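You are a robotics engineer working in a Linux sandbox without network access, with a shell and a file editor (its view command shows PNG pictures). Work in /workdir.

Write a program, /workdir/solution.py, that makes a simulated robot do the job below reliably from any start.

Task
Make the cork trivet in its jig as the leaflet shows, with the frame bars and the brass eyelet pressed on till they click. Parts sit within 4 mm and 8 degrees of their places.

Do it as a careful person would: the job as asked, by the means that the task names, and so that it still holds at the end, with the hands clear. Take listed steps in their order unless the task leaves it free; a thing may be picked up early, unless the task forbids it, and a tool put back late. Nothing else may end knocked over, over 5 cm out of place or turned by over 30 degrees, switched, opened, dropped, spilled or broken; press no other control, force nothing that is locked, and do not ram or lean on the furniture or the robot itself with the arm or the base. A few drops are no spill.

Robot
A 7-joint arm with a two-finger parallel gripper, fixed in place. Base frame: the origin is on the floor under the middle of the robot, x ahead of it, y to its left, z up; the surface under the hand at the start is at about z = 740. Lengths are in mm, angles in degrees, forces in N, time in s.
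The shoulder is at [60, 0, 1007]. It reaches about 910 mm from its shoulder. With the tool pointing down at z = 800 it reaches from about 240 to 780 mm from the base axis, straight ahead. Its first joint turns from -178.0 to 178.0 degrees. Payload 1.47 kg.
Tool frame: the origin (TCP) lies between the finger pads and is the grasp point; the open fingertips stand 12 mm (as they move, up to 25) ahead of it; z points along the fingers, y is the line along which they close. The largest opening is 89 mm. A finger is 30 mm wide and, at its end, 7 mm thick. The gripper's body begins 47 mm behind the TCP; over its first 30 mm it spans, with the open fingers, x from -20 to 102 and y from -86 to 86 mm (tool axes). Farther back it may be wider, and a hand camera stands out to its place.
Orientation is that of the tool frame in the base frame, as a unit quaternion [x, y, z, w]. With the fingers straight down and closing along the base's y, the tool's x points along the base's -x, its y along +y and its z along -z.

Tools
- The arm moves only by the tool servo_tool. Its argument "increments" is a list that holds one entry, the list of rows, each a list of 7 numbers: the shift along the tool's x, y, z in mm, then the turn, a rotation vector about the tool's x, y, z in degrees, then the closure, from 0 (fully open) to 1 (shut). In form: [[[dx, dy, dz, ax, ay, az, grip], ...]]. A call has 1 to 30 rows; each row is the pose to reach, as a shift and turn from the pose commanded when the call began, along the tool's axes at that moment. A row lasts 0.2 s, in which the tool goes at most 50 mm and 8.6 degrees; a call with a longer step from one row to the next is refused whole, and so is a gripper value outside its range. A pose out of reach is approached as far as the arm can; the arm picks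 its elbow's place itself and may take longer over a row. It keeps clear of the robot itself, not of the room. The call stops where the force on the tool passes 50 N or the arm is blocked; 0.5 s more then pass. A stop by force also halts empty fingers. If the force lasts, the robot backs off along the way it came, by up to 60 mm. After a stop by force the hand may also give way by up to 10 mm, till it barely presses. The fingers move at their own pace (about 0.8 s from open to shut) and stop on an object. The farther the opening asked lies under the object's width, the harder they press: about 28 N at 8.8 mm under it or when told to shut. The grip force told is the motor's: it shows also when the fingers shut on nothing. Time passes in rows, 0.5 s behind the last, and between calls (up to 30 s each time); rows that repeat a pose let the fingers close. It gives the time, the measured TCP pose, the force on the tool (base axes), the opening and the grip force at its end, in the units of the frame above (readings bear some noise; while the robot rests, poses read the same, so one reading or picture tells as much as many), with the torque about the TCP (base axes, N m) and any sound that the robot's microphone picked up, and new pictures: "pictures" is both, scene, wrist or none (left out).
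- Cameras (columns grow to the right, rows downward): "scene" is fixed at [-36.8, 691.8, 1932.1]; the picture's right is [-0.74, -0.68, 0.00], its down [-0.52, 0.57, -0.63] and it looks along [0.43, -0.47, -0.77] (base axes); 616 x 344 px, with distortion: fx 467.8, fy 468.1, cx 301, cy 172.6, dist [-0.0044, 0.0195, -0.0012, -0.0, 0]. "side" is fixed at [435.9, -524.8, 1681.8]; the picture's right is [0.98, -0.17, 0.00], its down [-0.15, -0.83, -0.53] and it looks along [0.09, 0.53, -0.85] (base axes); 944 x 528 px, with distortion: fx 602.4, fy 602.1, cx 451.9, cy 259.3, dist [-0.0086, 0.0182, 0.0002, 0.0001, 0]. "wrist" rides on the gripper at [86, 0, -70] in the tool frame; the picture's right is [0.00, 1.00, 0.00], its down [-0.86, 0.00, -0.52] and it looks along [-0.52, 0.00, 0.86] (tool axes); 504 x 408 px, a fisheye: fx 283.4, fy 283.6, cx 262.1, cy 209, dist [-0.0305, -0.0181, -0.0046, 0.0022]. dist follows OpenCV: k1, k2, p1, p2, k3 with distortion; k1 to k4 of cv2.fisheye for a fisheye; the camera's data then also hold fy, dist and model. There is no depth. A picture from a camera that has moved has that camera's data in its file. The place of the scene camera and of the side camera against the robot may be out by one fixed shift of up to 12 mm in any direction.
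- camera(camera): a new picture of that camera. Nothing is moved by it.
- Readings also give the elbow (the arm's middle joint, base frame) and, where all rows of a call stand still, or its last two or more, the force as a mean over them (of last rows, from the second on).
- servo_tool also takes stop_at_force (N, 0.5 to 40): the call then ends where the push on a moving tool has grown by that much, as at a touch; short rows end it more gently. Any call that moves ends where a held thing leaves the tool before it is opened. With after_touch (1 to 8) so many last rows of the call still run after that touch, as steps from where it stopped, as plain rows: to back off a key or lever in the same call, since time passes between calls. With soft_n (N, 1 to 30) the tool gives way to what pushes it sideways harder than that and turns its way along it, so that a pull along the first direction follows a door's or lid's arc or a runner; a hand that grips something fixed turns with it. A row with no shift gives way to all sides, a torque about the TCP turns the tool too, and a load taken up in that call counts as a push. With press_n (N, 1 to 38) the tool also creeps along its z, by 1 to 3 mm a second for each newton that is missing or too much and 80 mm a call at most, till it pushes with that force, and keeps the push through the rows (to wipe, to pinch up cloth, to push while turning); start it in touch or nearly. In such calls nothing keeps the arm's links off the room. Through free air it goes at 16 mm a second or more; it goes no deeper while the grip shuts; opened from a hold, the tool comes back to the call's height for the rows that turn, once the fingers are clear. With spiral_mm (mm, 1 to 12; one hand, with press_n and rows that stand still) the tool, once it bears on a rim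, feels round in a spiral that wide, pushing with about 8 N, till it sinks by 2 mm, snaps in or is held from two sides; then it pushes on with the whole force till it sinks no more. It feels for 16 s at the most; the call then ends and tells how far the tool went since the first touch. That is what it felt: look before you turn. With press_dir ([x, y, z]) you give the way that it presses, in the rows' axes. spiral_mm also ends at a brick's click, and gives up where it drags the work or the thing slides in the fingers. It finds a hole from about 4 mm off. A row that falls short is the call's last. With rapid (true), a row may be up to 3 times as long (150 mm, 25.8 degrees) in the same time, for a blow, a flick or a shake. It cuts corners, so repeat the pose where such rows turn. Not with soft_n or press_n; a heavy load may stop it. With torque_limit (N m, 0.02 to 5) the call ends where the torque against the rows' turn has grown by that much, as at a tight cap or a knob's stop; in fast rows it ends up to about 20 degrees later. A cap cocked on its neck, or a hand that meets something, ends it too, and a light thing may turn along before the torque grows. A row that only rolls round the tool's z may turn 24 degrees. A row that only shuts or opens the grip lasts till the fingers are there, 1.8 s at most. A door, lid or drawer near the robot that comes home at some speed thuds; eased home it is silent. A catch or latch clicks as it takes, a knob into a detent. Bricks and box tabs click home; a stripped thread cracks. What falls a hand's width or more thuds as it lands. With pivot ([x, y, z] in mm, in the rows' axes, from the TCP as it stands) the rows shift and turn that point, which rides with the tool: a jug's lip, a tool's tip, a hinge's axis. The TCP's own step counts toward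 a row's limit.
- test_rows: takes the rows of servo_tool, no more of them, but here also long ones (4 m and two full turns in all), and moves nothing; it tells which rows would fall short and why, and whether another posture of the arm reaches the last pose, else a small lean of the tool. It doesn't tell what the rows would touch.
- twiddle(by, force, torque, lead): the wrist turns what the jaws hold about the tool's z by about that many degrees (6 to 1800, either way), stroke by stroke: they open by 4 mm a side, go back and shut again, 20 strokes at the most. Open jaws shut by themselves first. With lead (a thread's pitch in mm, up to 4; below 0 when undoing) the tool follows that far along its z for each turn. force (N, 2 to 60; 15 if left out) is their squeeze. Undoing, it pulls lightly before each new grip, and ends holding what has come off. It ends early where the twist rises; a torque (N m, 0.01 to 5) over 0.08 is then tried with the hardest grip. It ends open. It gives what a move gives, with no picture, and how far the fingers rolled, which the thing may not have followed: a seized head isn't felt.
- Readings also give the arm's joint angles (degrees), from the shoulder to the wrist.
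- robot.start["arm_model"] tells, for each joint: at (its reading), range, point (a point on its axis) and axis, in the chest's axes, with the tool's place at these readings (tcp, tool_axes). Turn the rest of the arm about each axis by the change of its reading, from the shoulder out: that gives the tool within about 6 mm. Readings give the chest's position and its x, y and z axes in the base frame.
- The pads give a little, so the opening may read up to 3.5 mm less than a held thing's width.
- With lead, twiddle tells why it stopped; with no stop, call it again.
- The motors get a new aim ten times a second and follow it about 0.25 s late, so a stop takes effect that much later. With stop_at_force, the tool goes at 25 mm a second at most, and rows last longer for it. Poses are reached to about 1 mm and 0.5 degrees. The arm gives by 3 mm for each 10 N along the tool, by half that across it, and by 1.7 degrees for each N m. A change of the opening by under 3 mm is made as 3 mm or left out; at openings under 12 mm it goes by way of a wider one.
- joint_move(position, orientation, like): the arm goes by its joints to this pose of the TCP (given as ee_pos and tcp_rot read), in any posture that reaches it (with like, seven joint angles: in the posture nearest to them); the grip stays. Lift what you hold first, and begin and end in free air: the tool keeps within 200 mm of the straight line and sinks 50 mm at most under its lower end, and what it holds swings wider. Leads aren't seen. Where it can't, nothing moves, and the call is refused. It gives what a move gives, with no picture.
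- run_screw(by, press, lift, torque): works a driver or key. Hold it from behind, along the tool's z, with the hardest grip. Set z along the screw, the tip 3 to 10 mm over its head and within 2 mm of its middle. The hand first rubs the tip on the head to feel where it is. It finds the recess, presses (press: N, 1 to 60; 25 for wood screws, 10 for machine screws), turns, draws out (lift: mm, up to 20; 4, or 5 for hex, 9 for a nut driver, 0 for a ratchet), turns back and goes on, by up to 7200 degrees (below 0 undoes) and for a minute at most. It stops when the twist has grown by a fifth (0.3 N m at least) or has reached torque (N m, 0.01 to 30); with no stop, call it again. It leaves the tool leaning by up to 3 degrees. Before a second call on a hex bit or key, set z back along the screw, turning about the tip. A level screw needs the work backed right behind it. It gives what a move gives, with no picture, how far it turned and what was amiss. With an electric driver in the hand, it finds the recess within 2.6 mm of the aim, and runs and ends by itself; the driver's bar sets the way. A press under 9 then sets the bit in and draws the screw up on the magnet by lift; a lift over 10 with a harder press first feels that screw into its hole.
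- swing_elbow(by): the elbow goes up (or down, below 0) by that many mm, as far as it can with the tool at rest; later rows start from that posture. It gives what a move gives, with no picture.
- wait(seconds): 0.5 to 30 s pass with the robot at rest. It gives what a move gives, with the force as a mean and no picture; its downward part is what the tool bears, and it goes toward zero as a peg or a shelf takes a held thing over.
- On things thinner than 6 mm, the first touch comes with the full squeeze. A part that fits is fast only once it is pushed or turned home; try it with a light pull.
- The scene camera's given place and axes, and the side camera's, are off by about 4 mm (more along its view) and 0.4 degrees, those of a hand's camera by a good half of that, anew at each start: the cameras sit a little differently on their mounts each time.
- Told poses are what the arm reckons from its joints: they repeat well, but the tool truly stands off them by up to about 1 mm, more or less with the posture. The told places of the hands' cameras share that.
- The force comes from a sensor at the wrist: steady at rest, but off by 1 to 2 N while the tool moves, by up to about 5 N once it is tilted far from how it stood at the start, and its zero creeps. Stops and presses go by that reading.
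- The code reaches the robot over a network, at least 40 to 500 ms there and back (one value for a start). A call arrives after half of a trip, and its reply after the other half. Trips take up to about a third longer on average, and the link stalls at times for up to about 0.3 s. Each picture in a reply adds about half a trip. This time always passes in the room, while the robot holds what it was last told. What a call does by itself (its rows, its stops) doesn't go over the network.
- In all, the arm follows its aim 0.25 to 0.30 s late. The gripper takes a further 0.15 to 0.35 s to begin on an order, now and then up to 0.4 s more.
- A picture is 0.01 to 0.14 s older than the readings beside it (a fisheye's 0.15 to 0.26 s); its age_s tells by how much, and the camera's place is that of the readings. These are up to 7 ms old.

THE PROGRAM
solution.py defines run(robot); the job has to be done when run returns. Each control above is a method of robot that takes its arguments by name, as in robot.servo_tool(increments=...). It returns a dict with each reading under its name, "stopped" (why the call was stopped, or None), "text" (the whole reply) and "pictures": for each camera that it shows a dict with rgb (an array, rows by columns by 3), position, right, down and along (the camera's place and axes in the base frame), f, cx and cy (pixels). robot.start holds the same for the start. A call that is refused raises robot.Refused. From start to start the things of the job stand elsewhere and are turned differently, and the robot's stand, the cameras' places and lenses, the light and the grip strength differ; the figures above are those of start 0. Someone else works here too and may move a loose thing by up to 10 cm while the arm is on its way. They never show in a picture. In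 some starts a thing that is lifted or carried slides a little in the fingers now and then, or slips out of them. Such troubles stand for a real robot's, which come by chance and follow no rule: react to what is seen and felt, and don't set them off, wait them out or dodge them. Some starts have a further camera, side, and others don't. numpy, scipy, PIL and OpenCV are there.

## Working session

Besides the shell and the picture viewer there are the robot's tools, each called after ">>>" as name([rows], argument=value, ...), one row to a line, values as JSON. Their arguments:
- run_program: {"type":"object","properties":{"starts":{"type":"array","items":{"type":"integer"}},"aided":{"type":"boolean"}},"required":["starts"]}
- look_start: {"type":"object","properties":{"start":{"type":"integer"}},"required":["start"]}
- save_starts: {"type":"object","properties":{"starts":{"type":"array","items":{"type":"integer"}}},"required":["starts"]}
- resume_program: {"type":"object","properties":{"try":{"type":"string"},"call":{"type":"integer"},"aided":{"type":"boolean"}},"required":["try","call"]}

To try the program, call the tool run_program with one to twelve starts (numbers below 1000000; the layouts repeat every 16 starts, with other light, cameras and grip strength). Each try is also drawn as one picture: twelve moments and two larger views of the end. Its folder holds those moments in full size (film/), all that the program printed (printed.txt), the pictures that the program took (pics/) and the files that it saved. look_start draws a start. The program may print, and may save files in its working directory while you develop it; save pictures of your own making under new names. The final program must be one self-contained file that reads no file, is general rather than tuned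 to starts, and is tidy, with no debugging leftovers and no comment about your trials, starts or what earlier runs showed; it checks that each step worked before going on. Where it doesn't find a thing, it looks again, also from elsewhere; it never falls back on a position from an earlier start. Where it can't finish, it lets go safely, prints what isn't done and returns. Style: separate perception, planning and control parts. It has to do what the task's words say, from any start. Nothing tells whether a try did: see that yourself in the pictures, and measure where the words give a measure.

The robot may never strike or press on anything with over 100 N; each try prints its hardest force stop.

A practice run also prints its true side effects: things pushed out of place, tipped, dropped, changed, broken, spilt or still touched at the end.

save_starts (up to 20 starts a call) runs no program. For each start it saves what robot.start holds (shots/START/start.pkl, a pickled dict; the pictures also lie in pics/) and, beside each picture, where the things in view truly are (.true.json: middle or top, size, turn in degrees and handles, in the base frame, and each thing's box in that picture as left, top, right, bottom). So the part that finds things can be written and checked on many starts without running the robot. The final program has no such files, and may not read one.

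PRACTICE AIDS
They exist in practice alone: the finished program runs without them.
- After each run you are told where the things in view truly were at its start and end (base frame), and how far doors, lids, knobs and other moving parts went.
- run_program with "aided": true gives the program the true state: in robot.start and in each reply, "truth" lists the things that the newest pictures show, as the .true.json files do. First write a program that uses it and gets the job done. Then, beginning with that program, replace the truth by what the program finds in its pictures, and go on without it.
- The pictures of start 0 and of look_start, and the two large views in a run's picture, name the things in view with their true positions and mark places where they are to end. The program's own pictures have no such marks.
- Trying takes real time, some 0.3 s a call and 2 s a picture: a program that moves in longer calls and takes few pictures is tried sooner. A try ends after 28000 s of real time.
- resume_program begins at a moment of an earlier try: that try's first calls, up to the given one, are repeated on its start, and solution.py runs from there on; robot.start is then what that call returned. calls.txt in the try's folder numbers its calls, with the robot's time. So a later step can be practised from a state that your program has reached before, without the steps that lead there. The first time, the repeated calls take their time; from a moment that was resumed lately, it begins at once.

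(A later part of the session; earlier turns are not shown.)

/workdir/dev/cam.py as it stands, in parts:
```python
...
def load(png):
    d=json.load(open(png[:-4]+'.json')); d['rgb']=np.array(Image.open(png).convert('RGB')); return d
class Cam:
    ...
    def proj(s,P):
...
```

View /workdir/v.png

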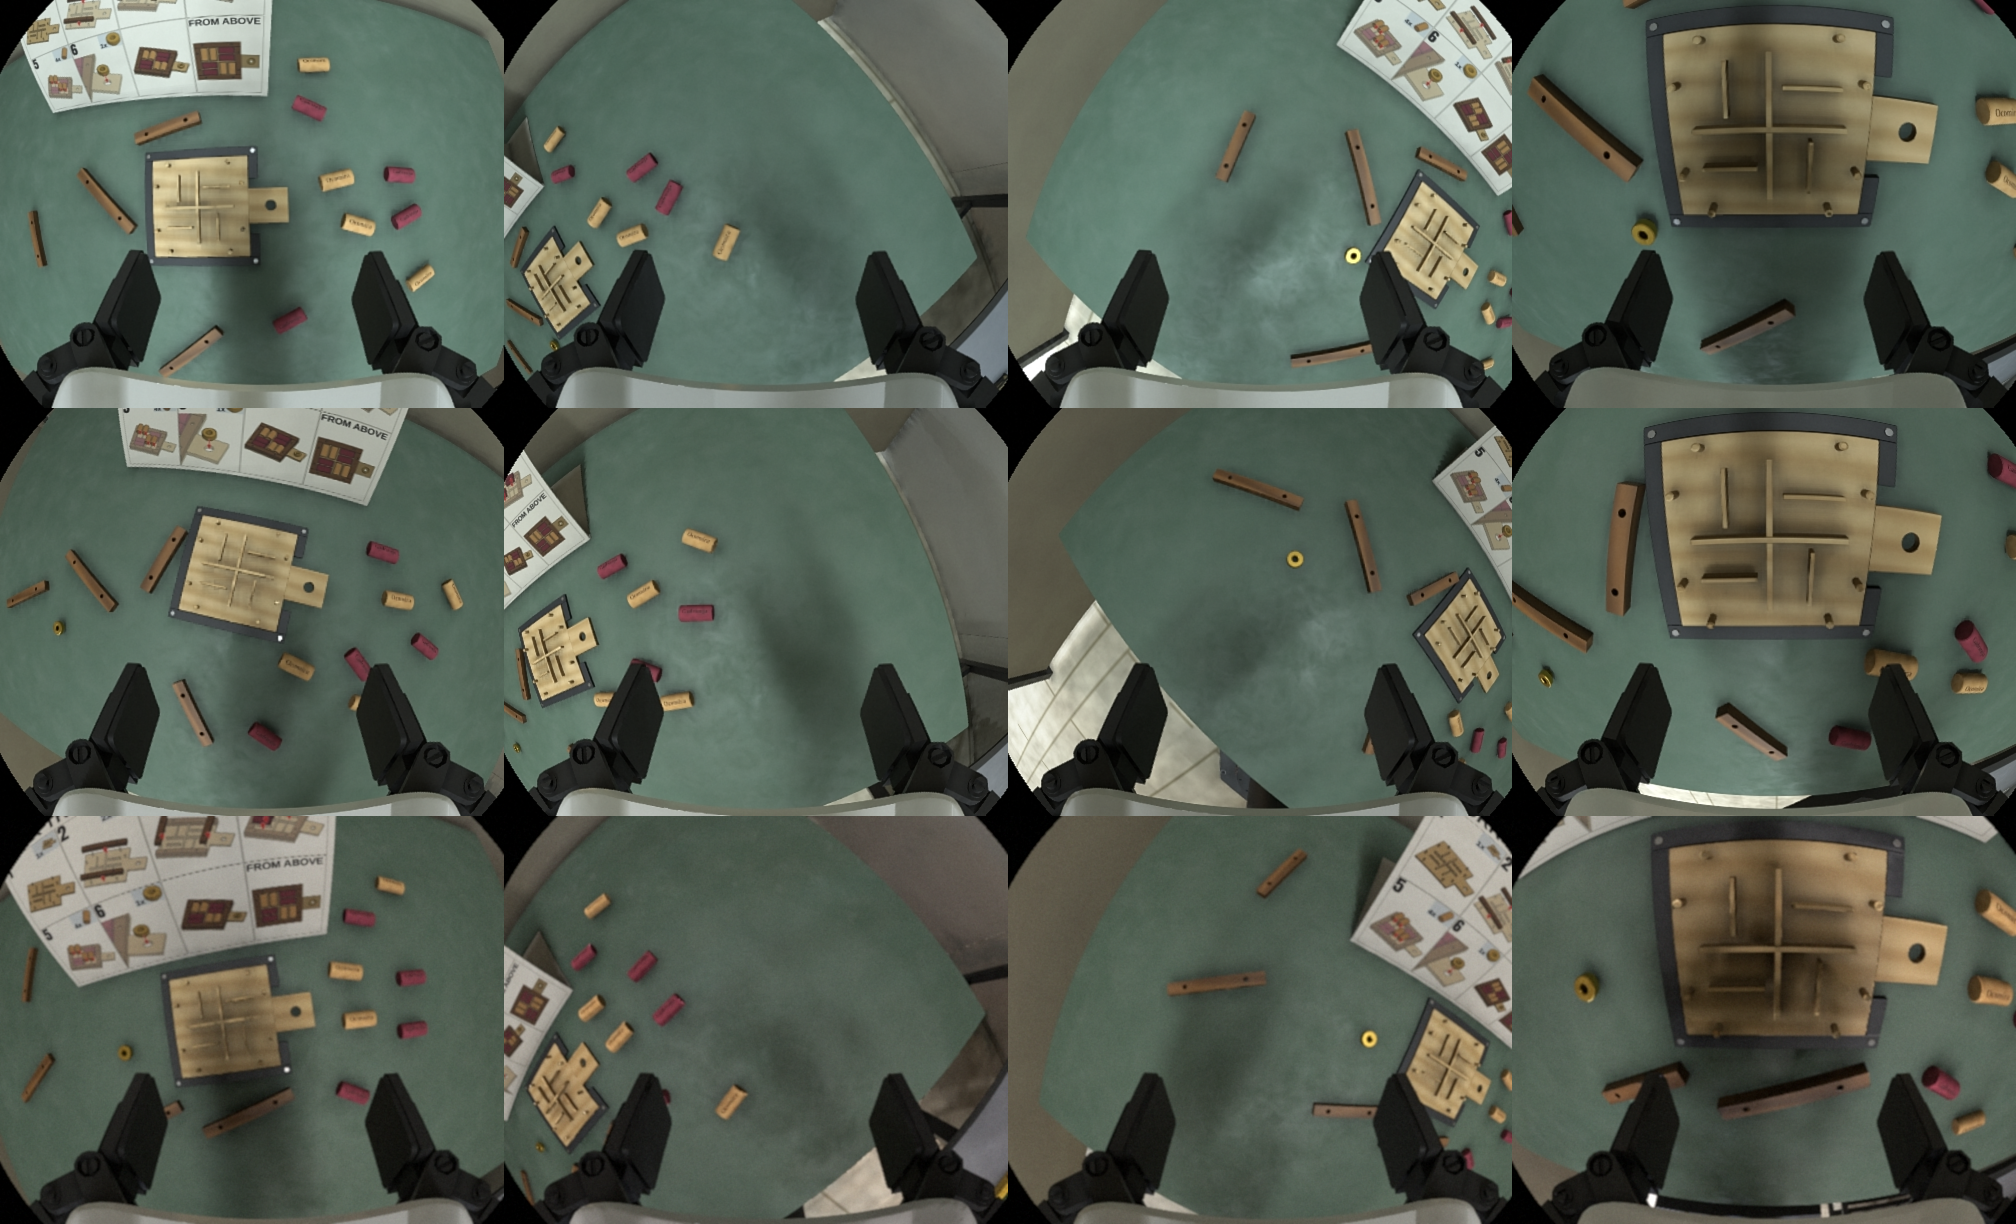

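```bash
cd /workdir; cat > dev/t.py <<'E'
import sys,glob; sys.path.insert(0,'dev')
from cam import *
from collections import defaultdict
S=defaultdict(list)
for f in sorted(glob.glob('runs/006_*/log.pkl')):
    log,T,st=pickle.load(open(f,'rb')); tb=[]
    for tag,r in log:
        if 'wrist' not in r.get('pictures',{}): continue
        C=Cam(r['pictures']['wrist']); im=cv2.GaussianBlur(C.rgb.astype(np.float32),(0,0),1)+4
        L=np.log(im); a=L[...,0]-L[...,1]; b=L[...,1]-L[...,2]
        m=(a<-0.05)&(im[...,1]>40); ta,tb_=np.median(a[m]),np.median(b[m]); tl=np.median(L[...,1][m]); tb.append((ta,tb_,np.exp(tl)))
        def add(n,u):
            u=np.round(u).astype(int)
            if 0<=u[0]<504 and 0<=u[1]<400: S[n].append((a[u[1],u[0]]-ta,b[u[1],u[0]]-tb_,L[u[1],u[0],1]-tl))
        add('finger',(115,315)); add('body',(262,397))
        S['table'].extend(np.c_[a[m]-ta,b[m]-tb_,L[...,1][m]-tl][::500])
        for t in T:
            c=np.array(t['centre']); e=np.array([np.cos(np.radians(t['yaw'])),np.sin(np.radians(t['yaw'])),0]); n=np.array([-e[1],e[0],0]); nm=t['name'].split()[0]
            if nm=='trivet':
                if 'board' in t['name']: P={'board':[c-28.5*e+14*n*k+e*14*j for k in(1,-1,3,-3) for j in (1,-1)],'jig':[c-28.5*e+81*n*k+e*30*j-[0,0,3] for k in(1,-1) for j in (1,-1)]}
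                else: P={'leaf':[c-n*81+e*k-[0,0,90] for k in (-195,-110,10,195)]}
            elif nm=='brass': P={nm:[c+[0,0,9]+8*e,c+[0,0,9]-8*e]}
            elif nm in('long','short'): P={'bar':[c+[0,0,8]+k*(e if nm=='long' else n) for k in(-20,0,20)]}
            else: P={nm:[c+k*e for k in (-19,19)]}
            for k,v in P.items():
                for p in v:
                    u=C.proj(p)
                    if u[1]<245 and abs(u[0]-262)<190 and u[1]>10: add(k,u)
    print(f[9:16],np.round(np.min(tb,0),2),np.round(np.max(tb,0),2))
for k,v in S.items(): print(k,len(v),*[np.round(np.percentile(np.array(v)[:,i],[1,10,50,90,99]),2) for i in range(3)])
E
python3 dev/t.py
```

```text
start16 [-0.2   0.11 78.24] [-0.18  0.12 93.5 ]
start19 [-0.23  0.1  97.4 ] [-2.1000e-01  1.1000e-01  1.2365e+02]
start20 [-0.19  0.14 72.28] [-0.17  0.15 95.03]
start22 [-0.17  0.18 98.66] [ -0.15   0.19 119.82]
start24 [-2.400e-01  6.000e-02  7.157e+01] [-2.300e-01  7.000e-02  9.375e+01]
start25 [-0.2   0.12 90.41] [ -0.19   0.13 109.97]
start28 [ -0.23   0.12 108.3 ] [ -0.22   0.13 127.  ]
start29 [-0.15  0.12 77.3 ] [-0.12  0.14 97.63]
finger 82 [0.07 0.11 0.17 0.21 0.23] [-0.07 -0.05  0.04  0.12  0.21] [-1.94 -1.76 -1.4  -1.13 -1.02]
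body 82 [-0.03 -0.    0.16  0.2   0.25] [-0.1  -0.07  0.    0.03  0.12] [-1.5  -0.26  0.07  0.34  0.82]
table 21309 [-0.04 -0.02 -0.    0.05  0.17] [-0.14 -0.03  0.    0.02  0.06] [-0.74 -0.33  0.    0.16  0.5 ]
red 109 [0.76 0.81 0.87 0.95 1.02] [-0.31 -0.29 -0.27 -0.21 -0.16] [-1.58 -1.3  -0.54 -0.43 -0.34]
plain 119 [0.24 0.37 0.39 0.42 0.46] [0.19 0.25 0.28 0.39 0.43] [-0.53 -0.36  0.25  0.44  0.51]
bar 165 [0.33 0.38 0.45 0.48 0.5 ] [0.02 0.1  0.21 0.29 0.4 ] [-0.92 -0.62 -0.22 -0.05  0.1 ]
brass 43 [0.09 0.27 0.34 0.39 0.42] [0.12 0.49 0.62 0.79 1.06] [-1.04 -0.22  0.05  0.67  0.87]
board 297 [0.28 0.29 0.32 0.35 0.4 ] [0.14 0.16 0.19 0.27 0.4 ] [-0.83 -0.48  0.01  0.37  0.53]
jig 140 [0.05 0.12 0.14 0.16 0.23] [-0.16 -0.15 -0.13 -0.09  0.01] [-1.21 -0.91 -0.52 -0.35 -0.07]
leaf 45 [0.15 0.17 0.18 0.22 0.24] [-0.09 -0.08 -0.06  0.01  0.04] [0.09 0.31 0.52 0.63 0.69]
```

```bash
mkdir -p /workdir/src; cd /workdir; cat > src/a_kit.py <<'E'
"""Makes the cork trivet in its jig: long bars, short bars, red corks, plain corks, eyelet.

The file has five parts: the shapes of the kit and the hand, perception, planning, control,
and the job that ties them together. Lengths are in mm, angles in degrees, forces in N.
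"""
import copy
import itertools
from dataclasses import dataclass, replace

import cv2
import numpy as np
from scipy.ndimage import gaussian_filter1d, map_coordinates
from scipy.optimize import least_squares
from scipy.spatial.transform import Rotation

# ======================================================================================
# Shapes of the kit and the hand
# ======================================================================================

# Heights are counted from the table. The board's x axis points along its tab.
TABLE_GUESS = 740.0
BOARD_HALF, BOARD_TOP, RIB_TOP, PEG_TOP = 72.8, 9.0, 20.0, 22.5
TAB_END, TAB_HALF, TAB_HOLE, TAB_HOLE_RADIUS = 129.8, 24.9, 104.9, 8.0
JIG_HALF, JIG_TOP = 88.0, 8.0
LEAFLET_WIDTH, LEAFLET_DEPTH, LEAFLET_HEIGHT = 420.0, 193.0, 265.0
SIZE = {'long': (145.6, 18.0, 16.0), 'short': (109.2, 18.0, 16.0),
        'red': (49.0, 24.0, 24.0), 'plain': (49.0, 24.0, 24.0), 'eyelet': (23.6, 23.6, 17.3)}
NAME = {'long': 'long bar', 'short': 'short bar', 'red': 'red cork', 'plain': 'plain cork',
        'eyelet': 'eyelet'}
BARS, CORKS = ('long', 'short'), ('red', 'plain')
HOLE_OFFSET, HOLE_RADIUS = {'long': 45.0, 'short': 33.0}, 3.4
RING_OUTER, RING_INNER = 11.1, 5.3
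FULL_OPENING, FINGER_HALF_WIDTH = 89.0, 15.0
UP = np.array([0.0, 0.0, 1.0])


@dataclass(frozen=True)
class Seat:
    """Where a part belongs on the board: its middle, its turn and the height of its top."""
    kind: str
    x: float
    y: float
    yaw: float
    top: float


# The leaflet's steps in their order. Red corks lie along the tab, plain ones across it.
SEATS = ([Seat('long', 0.0, 63.8 * s, 0.0, 25.0) for s in (1, -1)]
         + [Seat('short', 63.8 * s, 0.0, 90.0, 25.0) for s in (-1, 1)]
         + [Seat('red', 28.4 * s, y * s, 0.0, 33.0) for s in (1, -1) for y in (42.3, 14.6)]
         + [Seat('plain', -x * s, 28.4 * s, 90.0, 33.0) for s in (1, -1) for x in (42.3, 14.6)]
         + [Seat('eyelet', TAB_HOLE, 0.0, 0.0, 18.0)])


def unit(angle):
    return np.array([np.cos(np.radians(angle)), np.sin(np.radians(angle)), 0.0])


def bearing(vector):
    return float(np.degrees(np.arctan2(vector[1], vector[0])))


def wrap(angle, period=360.0):
    return (angle + period / 2) % period - period / 2


def turn(rotation_vector):
    return Rotation.from_rotvec(rotation_vector, degrees=True).as_matrix()


@dataclass(frozen=True, eq=False)
class Frame:
    """A rigid placement: an origin and three axes (the matrix's columns)."""
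    origin: np.ndarray
    axes: np.ndarray

    @staticmethod
    def level(origin, yaw):
        return Frame(np.array(origin, float), turn(yaw * UP))

    @property
    def yaw(self):
        return bearing(self.axes[:, 0])

    def outward(self, points):
        return np.asarray(points, float) @ self.axes.T + self.origin

    def inward(self, points):
        return (np.asarray(points, float) - self.origin) @ self.axes

    def then(self, other):
        return Frame(self.outward(other.origin), self.axes @ other.axes)

    def inverse(self):
        return Frame(self.inward(np.zeros(3)), self.axes.T)

    def nudged(self, change):
        """The frame shifted by change[:3] and turned by change[3:], along its own axes."""
        return self.then(Frame(np.array(change[:3], float), turn(change[3:])))


@dataclass(frozen=True, eq=False)
class Box:
    frame: Frame
    half: np.ndarray

    @staticmethod
    def between(low, high):
        low, high = np.array(low, float), np.array(high, float)
        return Box(Frame.level((low + high) / 2, 0.0), np.abs(high - low) / 2)

    def within(self, frame):
        return Box(frame.then(self.frame), self.half)

    def distance(self, points):
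        excess = np.abs(self.frame.inward(points)) - self.half
        return np.linalg.norm(np.maximum(excess, 0), axis=-1) + np.minimum(excess.max(-1), 0)

    def skin(self, spacing):
        """Points that cover the surface."""
        ticks = [np.linspace(-1, 1, int(np.ceil(2 * h / spacing)) + 1) for h in self.half]
        grid = np.stack(np.meshgrid(*ticks), -1).reshape(-1, 3)
        return self.frame.outward(grid[np.abs(grid).max(1) > 0.999] * self.half)


@dataclass(frozen=True, eq=False)
class Leaflet:
    """The tent-shaped leaflet; its frame lies on the table, with y along the ridge."""
    frame: Frame

    def distance(self, points):
        local = np.abs(self.frame.inward(points))
        slope = np.arctan2(LEAFLET_DEPTH / 2, LEAFLET_HEIGHT)
        face = (local[..., 0] - LEAFLET_DEPTH / 2) * np.cos(slope) + local[..., 2] * np.sin(slope)
        return np.max([face, local[..., 1] - LEAFLET_WIDTH / 2, local[..., 2] - LEAFLET_HEIGHT], 0)

    def skin(self, spacing):
        across = np.linspace(-1, 1, int(2 * LEAFLET_HEIGHT / spacing) | 1)
        along = np.linspace(-1, 1, int(LEAFLET_WIDTH / spacing))
        return self.frame.outward([(a * LEAFLET_DEPTH / 2, b * LEAFLET_WIDTH / 2,
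                                    (1 - abs(a)) * LEAFLET_HEIGHT) for a in across for b in along])


@dataclass(eq=False)
class Part:
    """A loose part. Its frame lies in its middle, with x along it and z up when it lies right."""
    kind: str
    frame: Frame

    @property
    def box(self):
        return Box(self.frame, np.array(SIZE[self.kind]) / 2)


def tip_reach(gap):
    """How far the fingertips stand ahead of the TCP; they swing on 55 mm links."""
    return float(np.sqrt(55.0 ** 2 - (gap / 2 - 9.0) ** 2) - 30.0)


def finger_boxes(gap):
    """The fingers and their links in the tool frame, the two tips first."""
    tip, width = tip_reach(gap), FINGER_HALF_WIDTH
    pieces = ((0, 7, 0, 20), (0, 11, 20, 38), (-2, 24, 38, 54), (-6, 42, 54, 100))
    return [Box.between((-width, side * (gap / 2 + inner), tip - near),
                        (width, side * (gap / 2 + outer), tip - far))
            for inner, outer, near, far in pieces for side in (1, -1)]


PALM = Box.between((-22, -52, -47), (22, 52, -77))
HAND_BODY = [PALM,
             Box.between((-40, -55, -77), (40, 55, -150)),
             Box.between((-72, -22, -95), (-40, 22, -150)),
             Box.between((66, -24, -55), (114, 24, -108)),
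             Box.between((40, -12, -108), (95, 12, -150)),
             Box.between((-46, -46, -150), (46, 46, -300))]
E
cat > src/b_see.py <<'E'


# ======================================================================================
# Perception
# ======================================================================================

BRIGHTNESS, WARMTH, HUE = range(3)  # the layers of a picture in which edges are sought
WARM = 0.3                          # the hue above which a spot is wood, cork or brass
FIXED = 1e-3                        # the spread of a quantity that a fit must leave alone
ON_TABLE = (20, 20, FIXED, FIXED, FIXED, 20)


class View:
    """A picture of the hand's fisheye camera, with its colours told against the table's."""

    def __init__(self, picture, tool, gap, mount, table_tint=None):
        axes = np.array([picture['right'], picture['down'], picture['along']], float).T
        self.camera = Frame(np.array(picture['position'], float), axes).nudged(mount)
        self.tool = tool
        self.focal = np.array([picture['f'], picture['fy']], float)
        self.middle = np.array([picture['cx'], picture['cy']], float)
        self.distortion = np.array(picture['dist'], float)
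        rgb = np.asarray(picture['rgb'], np.float32) + 4
        self.clear = self._field_of_view(rgb.shape[:2])
        for box in finger_boxes(gap) + [PALM]:
            self.hide(box.within(tool))
        logs = np.log(cv2.GaussianBlur(rgb, (0, 0), 0.8))
        tone = np.dstack([logs[..., 0] - logs[..., 1], logs[..., 1] - logs[..., 2], logs[..., 1]])
        self.table_tint = self._table_tint(tone, table_tint)
        self.tone = (tone - self.table_tint).astype(np.float32)  # redness, yellowness, lightness
        red_green, green_blue, green = self.table_tint
        balanced = rgb / np.exp([green + red_green, green, green - green_blue])
        self.layers = (balanced[..., 0],
                       balanced[..., 0] - 0.25 * balanced[..., 1] - 0.75 * balanced[..., 2],
                       hue(self.tone))

    def _field_of_view(self, shape):
        rows, columns = np.indices(shape)
        radius = np.hypot(columns - self.middle[0], rows - self.middle[1])
        clear = np.zeros(shape, np.uint8)
        clear[2:-2, 2:-2] = radius[2:-2, 2:-2] < 0.93 * self.focal[0]
        return clear

    def _table_tint(self, tone, earlier):
        usable = tone[(self.clear > 0) & (tone[..., 2] > np.log(35))]
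        green = usable[usable[:, 0] < np.percentile(usable[:, 0], 10) + 0.08]
        tint = np.median(green, axis=0)
        return earlier if earlier is not None and tint[0] > earlier[0] + 0.12 else tint

    def project(self, points):
        local = self.camera.inward(points)
        sideways = np.linalg.norm(local[..., :2], axis=-1, keepdims=True) + 1e-9
        angle = np.minimum(np.arctan2(sideways, local[..., 2:]), 1.3)
        stretch = 1 + sum(k * angle ** (2 * i + 2) for i, k in enumerate(self.distortion))
        return local[..., :2] / sideways * angle * stretch * self.focal + self.middle

    def hide(self, shape, margin=3):
        """Marks the part of the picture that a convex shape covers."""
        hull = cv2.convexHull(np.round(self.project(shape.skin(15))).astype(np.int32))
        self.clear = self.clear.copy()
        cv2.fillConvexPoly(self.clear, hull, 0)
        cv2.polylines(self.clear, [hull], True, 0, 2 * margin + 1)

    def without(self, shapes):
        view = copy.copy(self)
        for shape in shapes:
            view.hide(shape)
        return view

    def remounted(self, change):
        view = copy.copy(self)
        view.camera = self.camera.nudged(change)
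        return view

    def shows(self, pixels):
        return sample(self.clear, pixels, order=0) > 0


def hue(tone):
    return tone[..., 0] + 0.75 * tone[..., 1]


def sample(layer, pixels, order=1):
    return map_coordinates(layer, [pixels[..., 1], pixels[..., 0]], order=order)


def disc(radius):
    return cv2.getStructuringElement(cv2.MORPH_ELLIPSE, (2 * int(radius) + 1,) * 2)


def blobs(mask):
    """The connected regions of a mask, the largest first."""
    count, labels, stats, _ = cv2.connectedComponentsWithStats(mask.astype(np.uint8))
    for index in sorted(range(1, count), key=lambda i: -stats[i, cv2.CC_STAT_AREA]):
        yield labels == index


class Overhead:
    """Several views blended into one look from straight above, at a given height."""
    CELL = 2.0

    def __init__(self, views, middle, half, height):
        ticks = np.arange(-half, half, self.CELL)
        x, y = np.meshgrid(middle[0] + ticks, middle[1] + ticks)
        self.points = np.dstack([x, y, np.full_like(x, height)])
        total, tone = np.zeros(x.shape), np.zeros(self.points.shape)
        for view in views:
            pixels = view.project(self.points).astype(np.float32)
            rays = view.camera.origin - self.points
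            steepness = rays[..., 2] / np.linalg.norm(rays, axis=-1)
            weight = cv2.remap(view.clear, pixels, None, cv2.INTER_NEAREST) * steepness ** 16
            weight[steepness < 0.62] = 0
            tone += weight[..., None] * cv2.remap(view.tone, pixels, None, cv2.INTER_LINEAR)
            total += weight
        self.seen = total > 0
        self.tone = tone / np.maximum(total, 1e-12)[..., None]
        self.warm = self.seen & (hue(self.tone) > WARM)
        self.green = self.seen & (self.tone[..., 0] < 0.08) & (np.abs(self.tone[..., 1]) < 0.12)

    def cell_of(self, points):
        return (np.asarray(points)[..., :2] - self.points[0, 0, :2]) / self.CELL

    def inside(self, outline):
        mask = np.zeros(self.seen.shape, np.uint8)
        cv2.fillConvexPoly(mask, np.round(self.cell_of(outline)).astype(np.int32), 1)
        return mask > 0


def find_table(overhead):
    """The outline of as much of the table as has been seen."""
    green = cv2.morphologyEx(overhead.green.astype(np.uint8), cv2.MORPH_OPEN, disc(4))
    region = next(blobs(green), None)
    if region is None:
        return None
    return cv2.convexHull(overhead.points[region][:, :2].astype(np.float32))[:, 0]


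def find_board(overhead, table_outline, table_z):
    """The board's rough frame, on the table under the middle of its square."""
    wood = (overhead.warm & overhead.inside(table_outline)).astype(np.uint8)
    wood = cv2.morphologyEx(cv2.morphologyEx(wood, cv2.MORPH_CLOSE, disc(2)), cv2.MORPH_OPEN, disc(7))
    for region in blobs(wood):
        points = overhead.points[region]
        if not 0.9 < len(points) * overhead.CELL ** 2 / (2 * BOARD_HALF) ** 2 < 1.35:
            continue
        best_share, best = 0.0, None
        for yaw in range(0, 360, 2):
            frame = Frame.level([*(points.mean(0) - 10.5 * unit(yaw))[:2], table_z], yaw)
            x, y, _ = frame.inward(points).T
            on_square = np.maximum(np.abs(x), np.abs(y)) < BOARD_HALF + 1
            on_tab = (x > 0) & (x < TAB_END + 1) & (np.abs(y) < TAB_HALF + 1)
            share = np.mean(on_square | on_tab)
            if share > best_share:
                best_share, best = share, frame
        if best_share > 0.93:
            return best
    return None


def find_leaflet(overhead, table_outline, table_z, robot_xy):
    """The leaflet, from the edge on which its white face meets the table."""
    redness, yellowness, lightness = np.moveaxis(overhead.tone, -1, 0)
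    paper = overhead.seen & (redness > 0.09) & (redness < 0.3) & (yellowness < 0.1) & (lightness > 0.05)
    paper &= cv2.erode(overhead.inside(table_outline).astype(np.uint8), disc(8)) > 0
    paper = cv2.morphologyEx(paper.astype(np.uint8), cv2.MORPH_CLOSE, disc(3))
    for region in itertools.islice(blobs(cv2.morphologyEx(paper, cv2.MORPH_OPEN, disc(3))), 3):
        points = overhead.points[region]
        away = bearing(points.mean(0)[:2] - robot_xy)
        rims = []
        for yaw in np.arange(away - 50, away + 50, 0.5):
            depth = points @ unit(yaw)
            front = np.percentile(depth, 0.2)
            rims.append((np.sum(depth < front + 8), yaw, front))
        _, yaw, front = max(rims)
        along = points[points @ unit(yaw) < front + 12] @ unit(yaw + 90)
        if abs(np.ptp(along) - LEAFLET_WIDTH) < 25:
            middle = (front + LEAFLET_DEPTH / 2) * unit(yaw) + (along.min() + along.max()) / 2 * unit(yaw + 90)
            return Leaflet(Frame.level(middle + table_z * UP, yaw))
    return None


def best_footprint(mask, length, width, cell):
    """Where a rectangle fills a mask best and has it empty all round: score, fill, cell, yaw."""
    reach = int((np.hypot(length, width) / 2 + 14) / cell)
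    x, y = np.meshgrid(*[np.arange(-reach, reach + 1) * cell] * 2)
    best = (-1.0, 0.0, None, 0.0)
    for yaw in np.arange(0, 180, 4.0 if length > width else 45.0):
        c, s, _ = unit(yaw)
        ends, sides = np.abs(x * c + y * s) - length / 2, np.abs(y * c - x * s) - width / 2
        core = (ends < -2) & (sides < -2)
        caps, flanks = (np.abs(ends - 7) < 5) & (sides < 0), (np.abs(sides - 7) < 5) & (ends < 0)
        fill, spill = (cv2.filter2D(mask, -1, kernel.astype(np.float32), borderType=cv2.BORDER_CONSTANT)
                       for kernel in (core / core.sum(), (caps / caps.sum() + flanks / flanks.sum()) / 2))
        _, score, _, (column, row) = cv2.minMaxLoc(fill - spill)
        if score > best[0]:
            best = (score, fill[row, column], (row, column), yaw)
    return best


def split_blob(mask, points, tone, table_z):
    """Explains a warm region by parts, the longest first; parts may touch one another."""
    mask, parts = mask.astype(np.float32), []
    for kind in ('long', 'short', 'plain', 'eyelet'):
        length, width, _ = SIZE[kind]
        while mask.sum() * Overhead.CELL ** 2 > 0.62 * length * width:
            score, fill, cell, yaw = best_footprint(mask, length, width, Overhead.CELL)
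            if score < 0.62 or fill < 0.88:
                break
            box = Part(kind, Frame.level(points[cell], yaw)).box
            distance = box.distance(points)
            redness, yellowness, _ = np.median(tone[(distance < -3) & (mask > 0)], axis=0)
            found = kind
            if redness > 0.65:
                found = 'red'
            elif kind == 'eyelet' and yellowness < 0.42:
                found = 'plain'
            if kind in BARS and found != kind:
                break
            parts.append(Part(found, Frame.level([*points[cell][:2], table_z + SIZE[found][2] / 2], yaw)))
            mask[distance < 4] = 0
    return parts


def find_parts(overhead, table_outline, board):
    """The parts that lie on the table in full view."""
    x, y, _ = np.moveaxis(board.inward(overhead.points), -1, 0)
    on_board = (np.maximum(np.abs(x), np.abs(y)) < JIG_HALF - 3) | (
        (x > 0) & (x < TAB_END + 5) & (np.abs(y) < TAB_HALF + 5))
    mask = (overhead.warm & overhead.inside(table_outline) & ~on_board).astype(np.uint8)
    mask = cv2.morphologyEx(cv2.morphologyEx(mask, cv2.MORPH_CLOSE, disc(2)), cv2.MORPH_OPEN, disc(2))
    unseen = cv2.dilate((~overhead.seen).astype(np.uint8), disc(1),
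                        borderType=cv2.BORDER_CONSTANT, borderValue=1) > 0
    parts = []
    for region in blobs(mask):
        area = region.sum() * overhead.CELL ** 2
        if area < 300:
            break
        if area > 12000 or (region & unseen).any():
            continue
        rows, columns = np.nonzero(region)
        window = np.s_[max(rows.min() - 8, 0):rows.max() + 9, max(columns.min() - 8, 0):columns.max() + 9]
        parts += split_blob(region[window], overhead.points[window], overhead.tone[window], board.origin[2])
    return parts


class Outline:
    """Points on a shape's edges, each with its direction, its darker side and its layer."""

    def __init__(self):
        self.rows = []

    def line(self, start, end, outward, layer, spacing=4.0):
        start, end = np.array(start, float), np.array(end, float)
        length = np.linalg.norm(end - start)
        for share in np.linspace(0, 1, int(length / spacing) + 2):
            self.rows.append([*(start + share * (end - start)), *((end - start) / length), *outward, layer])

    def ring(self, middle, radius, sign, layer, count=16):
        for angle in np.arange(count) * 360.0 / count:
            self.rows.append([*(middle + radius * unit(angle)), *unit(angle + 90), *(sign * unit(angle)), layer])

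    def holes(self, kind, frame):
        for side in (1, -1):
            middle = frame.outward([side * HOLE_OFFSET[kind], 0, SIZE[kind][2] / 2])
            self.ring(middle, HOLE_RADIUS, -1, BRIGHTNESS)

    def arrays(self):
        table = np.array(self.rows)
        return table[:, :3], table[:, 3:6], table[:, 6:9], table[:, 9].astype(int)


def seat_frame(seat):
    return Frame.level([seat.x, seat.y, seat.top - SIZE[seat.kind][2] / 2], seat.yaw)


def board_outline(filled, eye):
    """The board's edges that stand out against the jig or the table, seen from a point."""
    outline = Outline()

    def rim(middle, direction, half_length, height):
        middle, along = middle + height * UP, half_length * unit(direction + 90)
        if (eye - middle) @ unit(direction) < 0:
            outline.line(middle - along, middle + along, unit(direction), BRIGHTNESS)

    bars = [seat for seat in filled if seat.kind in BARS]
    for direction in (0, 90, 180, 270):
        covered = any(unit(direction)[:2] @ (seat.x, seat.y) > 1 for seat in bars)
        if covered:
            rim(BOARD_HALF * unit(direction), direction, 50, bars[0].top)
        elif direction:
            rim(BOARD_HALF * unit(direction), direction, 48 if bars else 69, BOARD_TOP)
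        elif not bars:
            for side in (90, 270):
                rim(BOARD_HALF * unit(0) + 56 * unit(side), 0, 13, BOARD_TOP)
    for side in (90, 270):
        rim(107 * unit(0) + TAB_HALF * unit(side), side, 19, BOARD_TOP)
    rim(TAB_END * unit(0), 0, TAB_HALF - 3, BOARD_TOP)
    if not any(seat.kind == 'eyelet' for seat in filled):
        outline.ring(np.array([TAB_HOLE, 0, BOARD_TOP]), TAB_HOLE_RADIUS, -1, BRIGHTNESS, 24)
    for seat in bars:
        outline.holes(seat.kind, seat_frame(seat))
    return outline


def part_outline(kind, eye):
    """A part's edges in its own frame, seen from a point."""
    outline = Outline()
    x, y, z = np.array(SIZE[kind]) / 2
    if kind in BARS:
        for side in (1, -1):
            outline.line((2 - x, side * y, z), (x - 2, side * y, z), (0, side, 0), WARMTH)
            outline.line((side * x, 2 - y, z), (side * x, y - 2, z), (side, 0, 0), WARMTH, 1.5)
        outline.holes(kind, Frame.level(np.zeros(3), 0))
    elif kind == 'eyelet':
        outline.ring(z * UP, RING_OUTER, 1, WARMTH, 32)
        outline.ring(z * UP, RING_INNER, -1, WARMTH, 24)
    else:
        facing, spread = np.arctan2(eye[2], eye[1]), np.arccos(y / np.hypot(eye[1], eye[2]))
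        along = np.array([1.0, 0, 0])
        for side in (1, -1):
            normal = np.array([0, np.cos(facing + side * spread), np.sin(facing + side * spread)])
            outline.line(y * normal - (x - 4) * along, y * normal + (x - 4) * along, normal, HUE, 2.5)
            end_in_view = side * eye[0] > x
            for angle in facing + np.pi * end_in_view + np.linspace(-0.9, 0.9, 10):
                spoke = np.array([0, np.cos(angle), np.sin(angle)])
                outward = -side * along if end_in_view and abs(eye[0]) < x else side * along
                outline.rows.append([*(side * x * along + (y - 0.5) * spoke), *np.cross(along, spoke),
                                     *outward, HUE])
    return outline


def project_edges(view, frame, edges):
    """Where edge points fall in a picture, and the direction to their darker side."""
    points, directions, outward, _ = edges
    pixels = view.project(frame.outward(points))
    along = view.project(frame.outward(points + 0.1 * directions)) - pixels
    across = along[:, ::-1] * (-1, 1) / (np.linalg.norm(along, axis=1, keepdims=True) + 1e-9)
    side = np.sum((view.project(frame.outward(points + 0.1 * outward)) - pixels) * across, 1, keepdims=True)
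    return pixels, across * np.where(side < 0, -1, 1)


def match_edges(view, frame, edges, reach):
    """Seeks each edge point's step in the picture: in view?, found?, its pixel, its direction."""
    pixels, across = project_edges(view, frame, edges)
    steps = np.arange(-reach - 1, reach + 1.01, 0.25)
    probes = pixels[:, None] + steps[:, None] * across[:, None]
    profiles = np.zeros(probes.shape[:2])
    for layer in set(edges[3]):
        profiles[edges[3] == layer] = sample(view.layers[layer], probes[edges[3] == layer])
    fall = -4 * gaussian_filter1d(profiles, 2.5, axis=1, order=1, mode='nearest')
    peak, index = fall[:, 4:-4].argmax(1) + 4, np.arange(len(fall))
    before, top, after = (fall[index, peak + k] for k in (-1, 0, 1))
    offset = steps[peak] + 0.25 * np.clip((before - after) / (2 * (before - 2 * top + after) - 1e-9), -1, 1)
    visible = view.shows(pixels)
    found = visible & (top > 0.025) & (top >= before) & (top >= after)
    return visible, found, pixels + offset[:, None] * across, across


@dataclass
class Fit:
    frame: Frame
    mount: np.ndarray
    support: float        # the share of the edge points in view that the pictures bear out
    agreeing: np.ndarray  # which ones these are, in the last view


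def align(views, outline_from, frame, spread, reaches, mount_spread=(FIXED,) * 6):
    """Fits a shape's frame, and the camera's seat on its mount, to the edges in the pictures."""
    spread = np.array([*spread, *mount_spread], float)
    free, change = spread > FIXED, np.zeros(12)
    edge_sets = [outline_from(frame.inward(view.camera.origin)).arrays() for view in views]

    def misses(values, matches):
        change[free] = values
        moved = frame.nudged(change[:6])
        return [np.sum((view.remounted(change[6:]).project(moved.outward(edges[0])) - pixels) * across, 1)
                for view, edges, (_, _, pixels, across) in zip(views, edge_sets, matches)]

    def residuals(values, matches):
        kept = [miss[match[1]] for miss, match in zip(misses(values, matches), matches)]
        return np.concatenate([*kept, values / spread[free]])

    for reach in reaches:
        matches = [match_edges(view.remounted(change[6:]), frame.nudged(change[:6]), edges, reach)
                   for view, edges in zip(views, edge_sets)]
        values = least_squares(residuals, change[free], args=(matches,), loss='cauchy',
                               f_scale=max(0.5, reach / 4), max_nfev=15).x
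        agreeing = [match[1] & (np.abs(miss) < 1.2) for miss, match in zip(misses(values, matches), matches)]
    in_view = sum(match[0].sum() for match in matches)
    return Fit(frame.nudged(change[:6]), change[6:].copy(),
               sum(a.sum() for a in agreeing) / max(in_view, 20), agreeing[-1])


def measure_board(views, board, filled, spread, mount_spread=(FIXED,) * 6, reaches=(3, 2, 1.5)):
    return align(views, lambda eye: board_outline(filled, eye), board, spread, reaches, mount_spread)


def measure_part(view, part, spread=ON_TABLE, reaches=(10, 6, 3, 2)):
    return align([view], lambda eye: part_outline(part.kind, eye), part.frame, spread, reaches)
E
cat > dev/tsee.py <<'E'
import sys,glob,pickle,time
exec(open('src/a_kit.py').read()+open('src/b_see.py').read())
from PIL import Image
def mk(r,mount=np.zeros(6)):
    return View(r['pictures']['wrist'],Frame(np.array(r['ee_pos']),Rotation.from_quat(r['tcp_rot']).as_matrix()),r['finger_gap'],mount)
KN={'long':'long','short':'short','red':'red','plain':'plain','brass':'eyelet'}
def err(p,T):
    c=[t for t in T if KN.get(t['name'].split()[0])==p.kind]
    t=min(c,key=lambda t:np.linalg.norm(np.array(t['centre'][:2])-p.frame.origin[:2]))
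    return np.round([*(p.frame.origin[:2]-t['centre'][:2]),0 if p.kind=='eyelet' else wrap(p.frame.yaw-t['yaw']-(90 if p.kind=='short' else 0),180)],1)
if __name__=='__main__':
  for f in sorted(glob.glob('runs/006_*/log.pkl')):
    log,T,st=pickle.load(open(f,'rb')); t0=time.time()
    V=[mk(r) for t,r in log if t=='survey']
    mid=V[0].tool.origin
    O=Overhead(V,mid,620,749); tab=find_table(O); B=find_board(O,tab,740)
    L=find_leaflet(Overhead(V,mid,620,740),tab,740,np.array([60,0]))
    tb=[t for t in T if 'board' in t['name']][0]; tl=[t for t in T if 'leaf' in t['name']]
    print(f[9:16],'board',(B.outward([28.5,0,0])[:2]-tb['centre'][:2]).round(1),round(B.yaw-tb['yaw'],1),'leaf',L and (L.frame.origin[:2].round(),round(L.frame.yaw)),[(t['centre'],t['yaw']+90) for t in tl])
    VB=[mk(r) for t,r in log if t=='board']
    F=measure_board(VB,B,[],ON_TABLE,(3,3,3,.4,.4,.4),(12,8,4,2,1.5)); B=F.frame
    print('   cal',(B.outward([28.5,0,0])[:2]-tb['centre'][:2]).round(1),round(B.yaw-tb['yaw'],1),F.mount.round(2),round(F.support,2))
    V=[v.remounted(F.mount).without([L] if L else []) for v in V]
    P=find_parts(Overhead(V,mid,620,751),tab,B); E=np.array([err(p,T) for p in P])
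    print('   parts',[sum(p.kind==k for p in P) for k in SIZE],abs(E).max(0),round(time.time()-t0,1),'s')
    for t,r in log:
        if t in KN:
            v=mk(r,F.mount); P=find_parts(Overhead([v],v.tool.origin,160,751),tab,B)
            if not P: print('      ',t,'NONE'); continue
            p=min(P,key=lambda p:np.linalg.norm(p.frame.origin[:2]-v.tool.origin[:2])); f_=measure_part(v,p)
            print('      ',t,p.kind,err(p,T),err(Part(p.kind,f_.frame),T),round(f_.support,2),len(P))
E
python3 dev/tsee.py
```

```text
start16 board [-2.1  2.7] 0.0 leaf (array([916., -87.]), 8) [([914.0, -83.0, 873.0], 8.0)]
   cal [-0.3 -0.4] -0.1 [-3.48 -2.84  2.73 -0.06  0.06  0.06] 0.99
   parts [1, 2, 3, 4, 1] [2.3 2.3 7. ] 3.3 s
       long long [-0.2 -4.3 -1. ] [ 0.5 -0.5 -0.1] 0.98 1
       short short [ 0.  -1.9 -3. ] [-0.1 -0.2 -0.3] 1.0 1
       red red [ 0.   0.2 -4. ] [ 0.6 -0.5 -0.5] 0.84 1
       plain plain [0.1 0.3 4. ] [-0.5  0.3 -0.5] 0.7 2
start19 board [2.4 7.3] 0.0 leaf (array([925., 235.]), 1) [([922.0, 231.0, 873.0], 0.0)]
   cal [0.3 0.1] -0.1 [ 1.48  1.27 -0.77 -0.08 -0.08 -0.06] 0.98
   parts [1, 2, 4, 5, 0] [146.6 306.3  62. ] 3.2 s
       long long [-1.3  1.8  1. ] [ 0.  -0.1 -0.5] 1.0 1
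       brass eyelet [-1.9 -0.1  0. ] [0.3 0.5 0. ] 0.82 1
       red red [ 0.2 -0.3  1. ] [ 0.4  0.6 -1.5] 1.0 1
       plain plain [-2.  -0.2  0. ] [0.  0.5 0.8] 0.88 1
start20 board [-0.   5.5] -0.0 leaf (array([ 944., -164.]), -11) [([944.0, -164.0, 873.0], -11.0)]
   cal [-0.1  0.8] 0.5 [-2.31 -0.69 -3.68 -0.04  0.2   0.08] 0.99
   parts [2, 2, 4, 3, 0] [1.9 2.5 6. ] 3.0 s
       long long [ 1.6  2.2 -1. ] [ 0.1  0.5 -0.4] 1.0 1
       short short [-0.4 -1.9 -2. ] [-0.3  0.1 -0.1] 1.0 1
       brass eyelet [-0.4  2.4  0. ] [-1.3  0.   0. ] 0.54 1
       red red [-0.2  0.2  0. ] [0.  0.4 0.4] 0.95 2
       plain plain [-0.3  2.1  1. ] [0.3 0.7 0.4] 0.66 3
start22 board [-1.1  3.2] 1.0 leaf (array([950., 153.]), 18) [([946.0, 157.0, 873.0], 18.0)]
   cal [-0.7 -0.3] 0.3 [-0.87  0.53  1.82 -0.   -0.23 -0.05] 0.98
   parts [1, 2, 4, 4, 1] [ 1.2  2.5 14. ] 3.1 s
       long long [ 0.  -2.2  1. ] [-0.8  0.3  0.1] 0.99 2
       short short [-0.2 -2.2 -1. ] [-0.7 -0.5 -0.2] 1.0 1
       red red [-0.1  0.   2. ] [0.2 0.8 0.2] 1.0 2
       plain plain [-2.4 -0.3 -5. ] [0.2 0.8 0.2] 0.68 3
start24 board [-5.3  4.4] 2.0 leaf (array([ 898., -131.]), -8) [([904.0, -133.0, 873.0], -9.0)]
   cal [-1.   0.7] 1.2 [-2.59 -0.37 -4.82  0.21  0.21  0.11] 0.99
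   parts [1, 2, 3, 4, 1] [3.1 3.6 9. ] 2.8 s
       long long [-2.2  0.3  2. ] [-1.2  0.3  1.4] 1.0 1
       short short [-1.2 -0.1  2. ] [-0.7  0.7  1.1] 0.99 1
       brass eyelet [-2.4  0.2  0. ] [-0.4 -0.1  0. ] 0.54 1
       red red [-1.8  2.2  2. ] [-0.8  0.9  1.2] 1.0 3
       plain plain [-1.7  0.5 -3. ] [-0.7  0.6  1.2] 0.68 2
start25 board [5.8 4.3] -1.0 leaf (array([ 753., -604.]), -55) [([748.0, -602.0, 873.0], -54.0)]
   cal [0.  0.4] -0.1 [ 0.23  0.23  3.82  0.07  0.   -0.01] 0.99
   parts [2, 2, 3, 3, 1] [ 2.6  1.5 10. ] 3.0 s
       short short [-2.1  0.2 -1. ] [ 0.1 -0.2 -0.2] 1.0 1
       red red [-0.3  1.6 -2. ] [-0.1  0.3  0.4] 0.98 1
       plain plain [-0.4  0.2  2. ] [-0.4 -1.3  0.8] 0.68 2
start28 board [-0.   7.1] 0.0 leaf (array([912., 222.]), 4) [([911.0, 218.0, 873.0], 4.0)]
   cal [0.5 0.3] 0.6 [ 1.15 -0.26 -3.4  -0.07  0.01 -0.02] 0.99
   parts [2, 2, 3, 4, 0] [ 2.1 61.2 47. ] 3.1 s
       short plain [-83.4 447.4  88. ] [-83.4 447.9  71.3] 0.11 1
       brass eyelet [-2.1  0.1  0. ] [-0.6  0.4  0. ] 0.86 1
       red red [ 0.  0. -1.] [0.6 0.1 0.6] 0.98 1
       plain plain [-2.2 -0.3 -2. ] [ 0.6 -0.7  1.3] 0.7 1
start29 board [-1.3  3. ] -0.0 leaf (array([864., -54.]), -3) [([863.0, -46.0, 873.0], -2.0)]
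   cal [-0.4 -0.1] -0.5 [-3.87 -0.11  4.5   0.17 -0.05  0.01] 0.99
   parts [2, 1, 3, 4, 1] [ 2.4  3.2 13. ] 3.0 s
       long long [-0.2  2.3  0. ] [ 0.2 -0.6 -0.1] 1.0 1
       short short [-0.1  1.9  1. ] [-0.   0.3 -0.5] 0.95 2
       brass eyelet [-2.1  0.4  0. ] [ 2.3 -1.3  0. ] 0.46 1
       red red [-0.2  0.2  0. ] [-0.2 -0.2  0.6] 0.62 1
       plain plain [-1.9  0.3 -4. ] [-0.4  0.4 -2.4] 0.7 2
```

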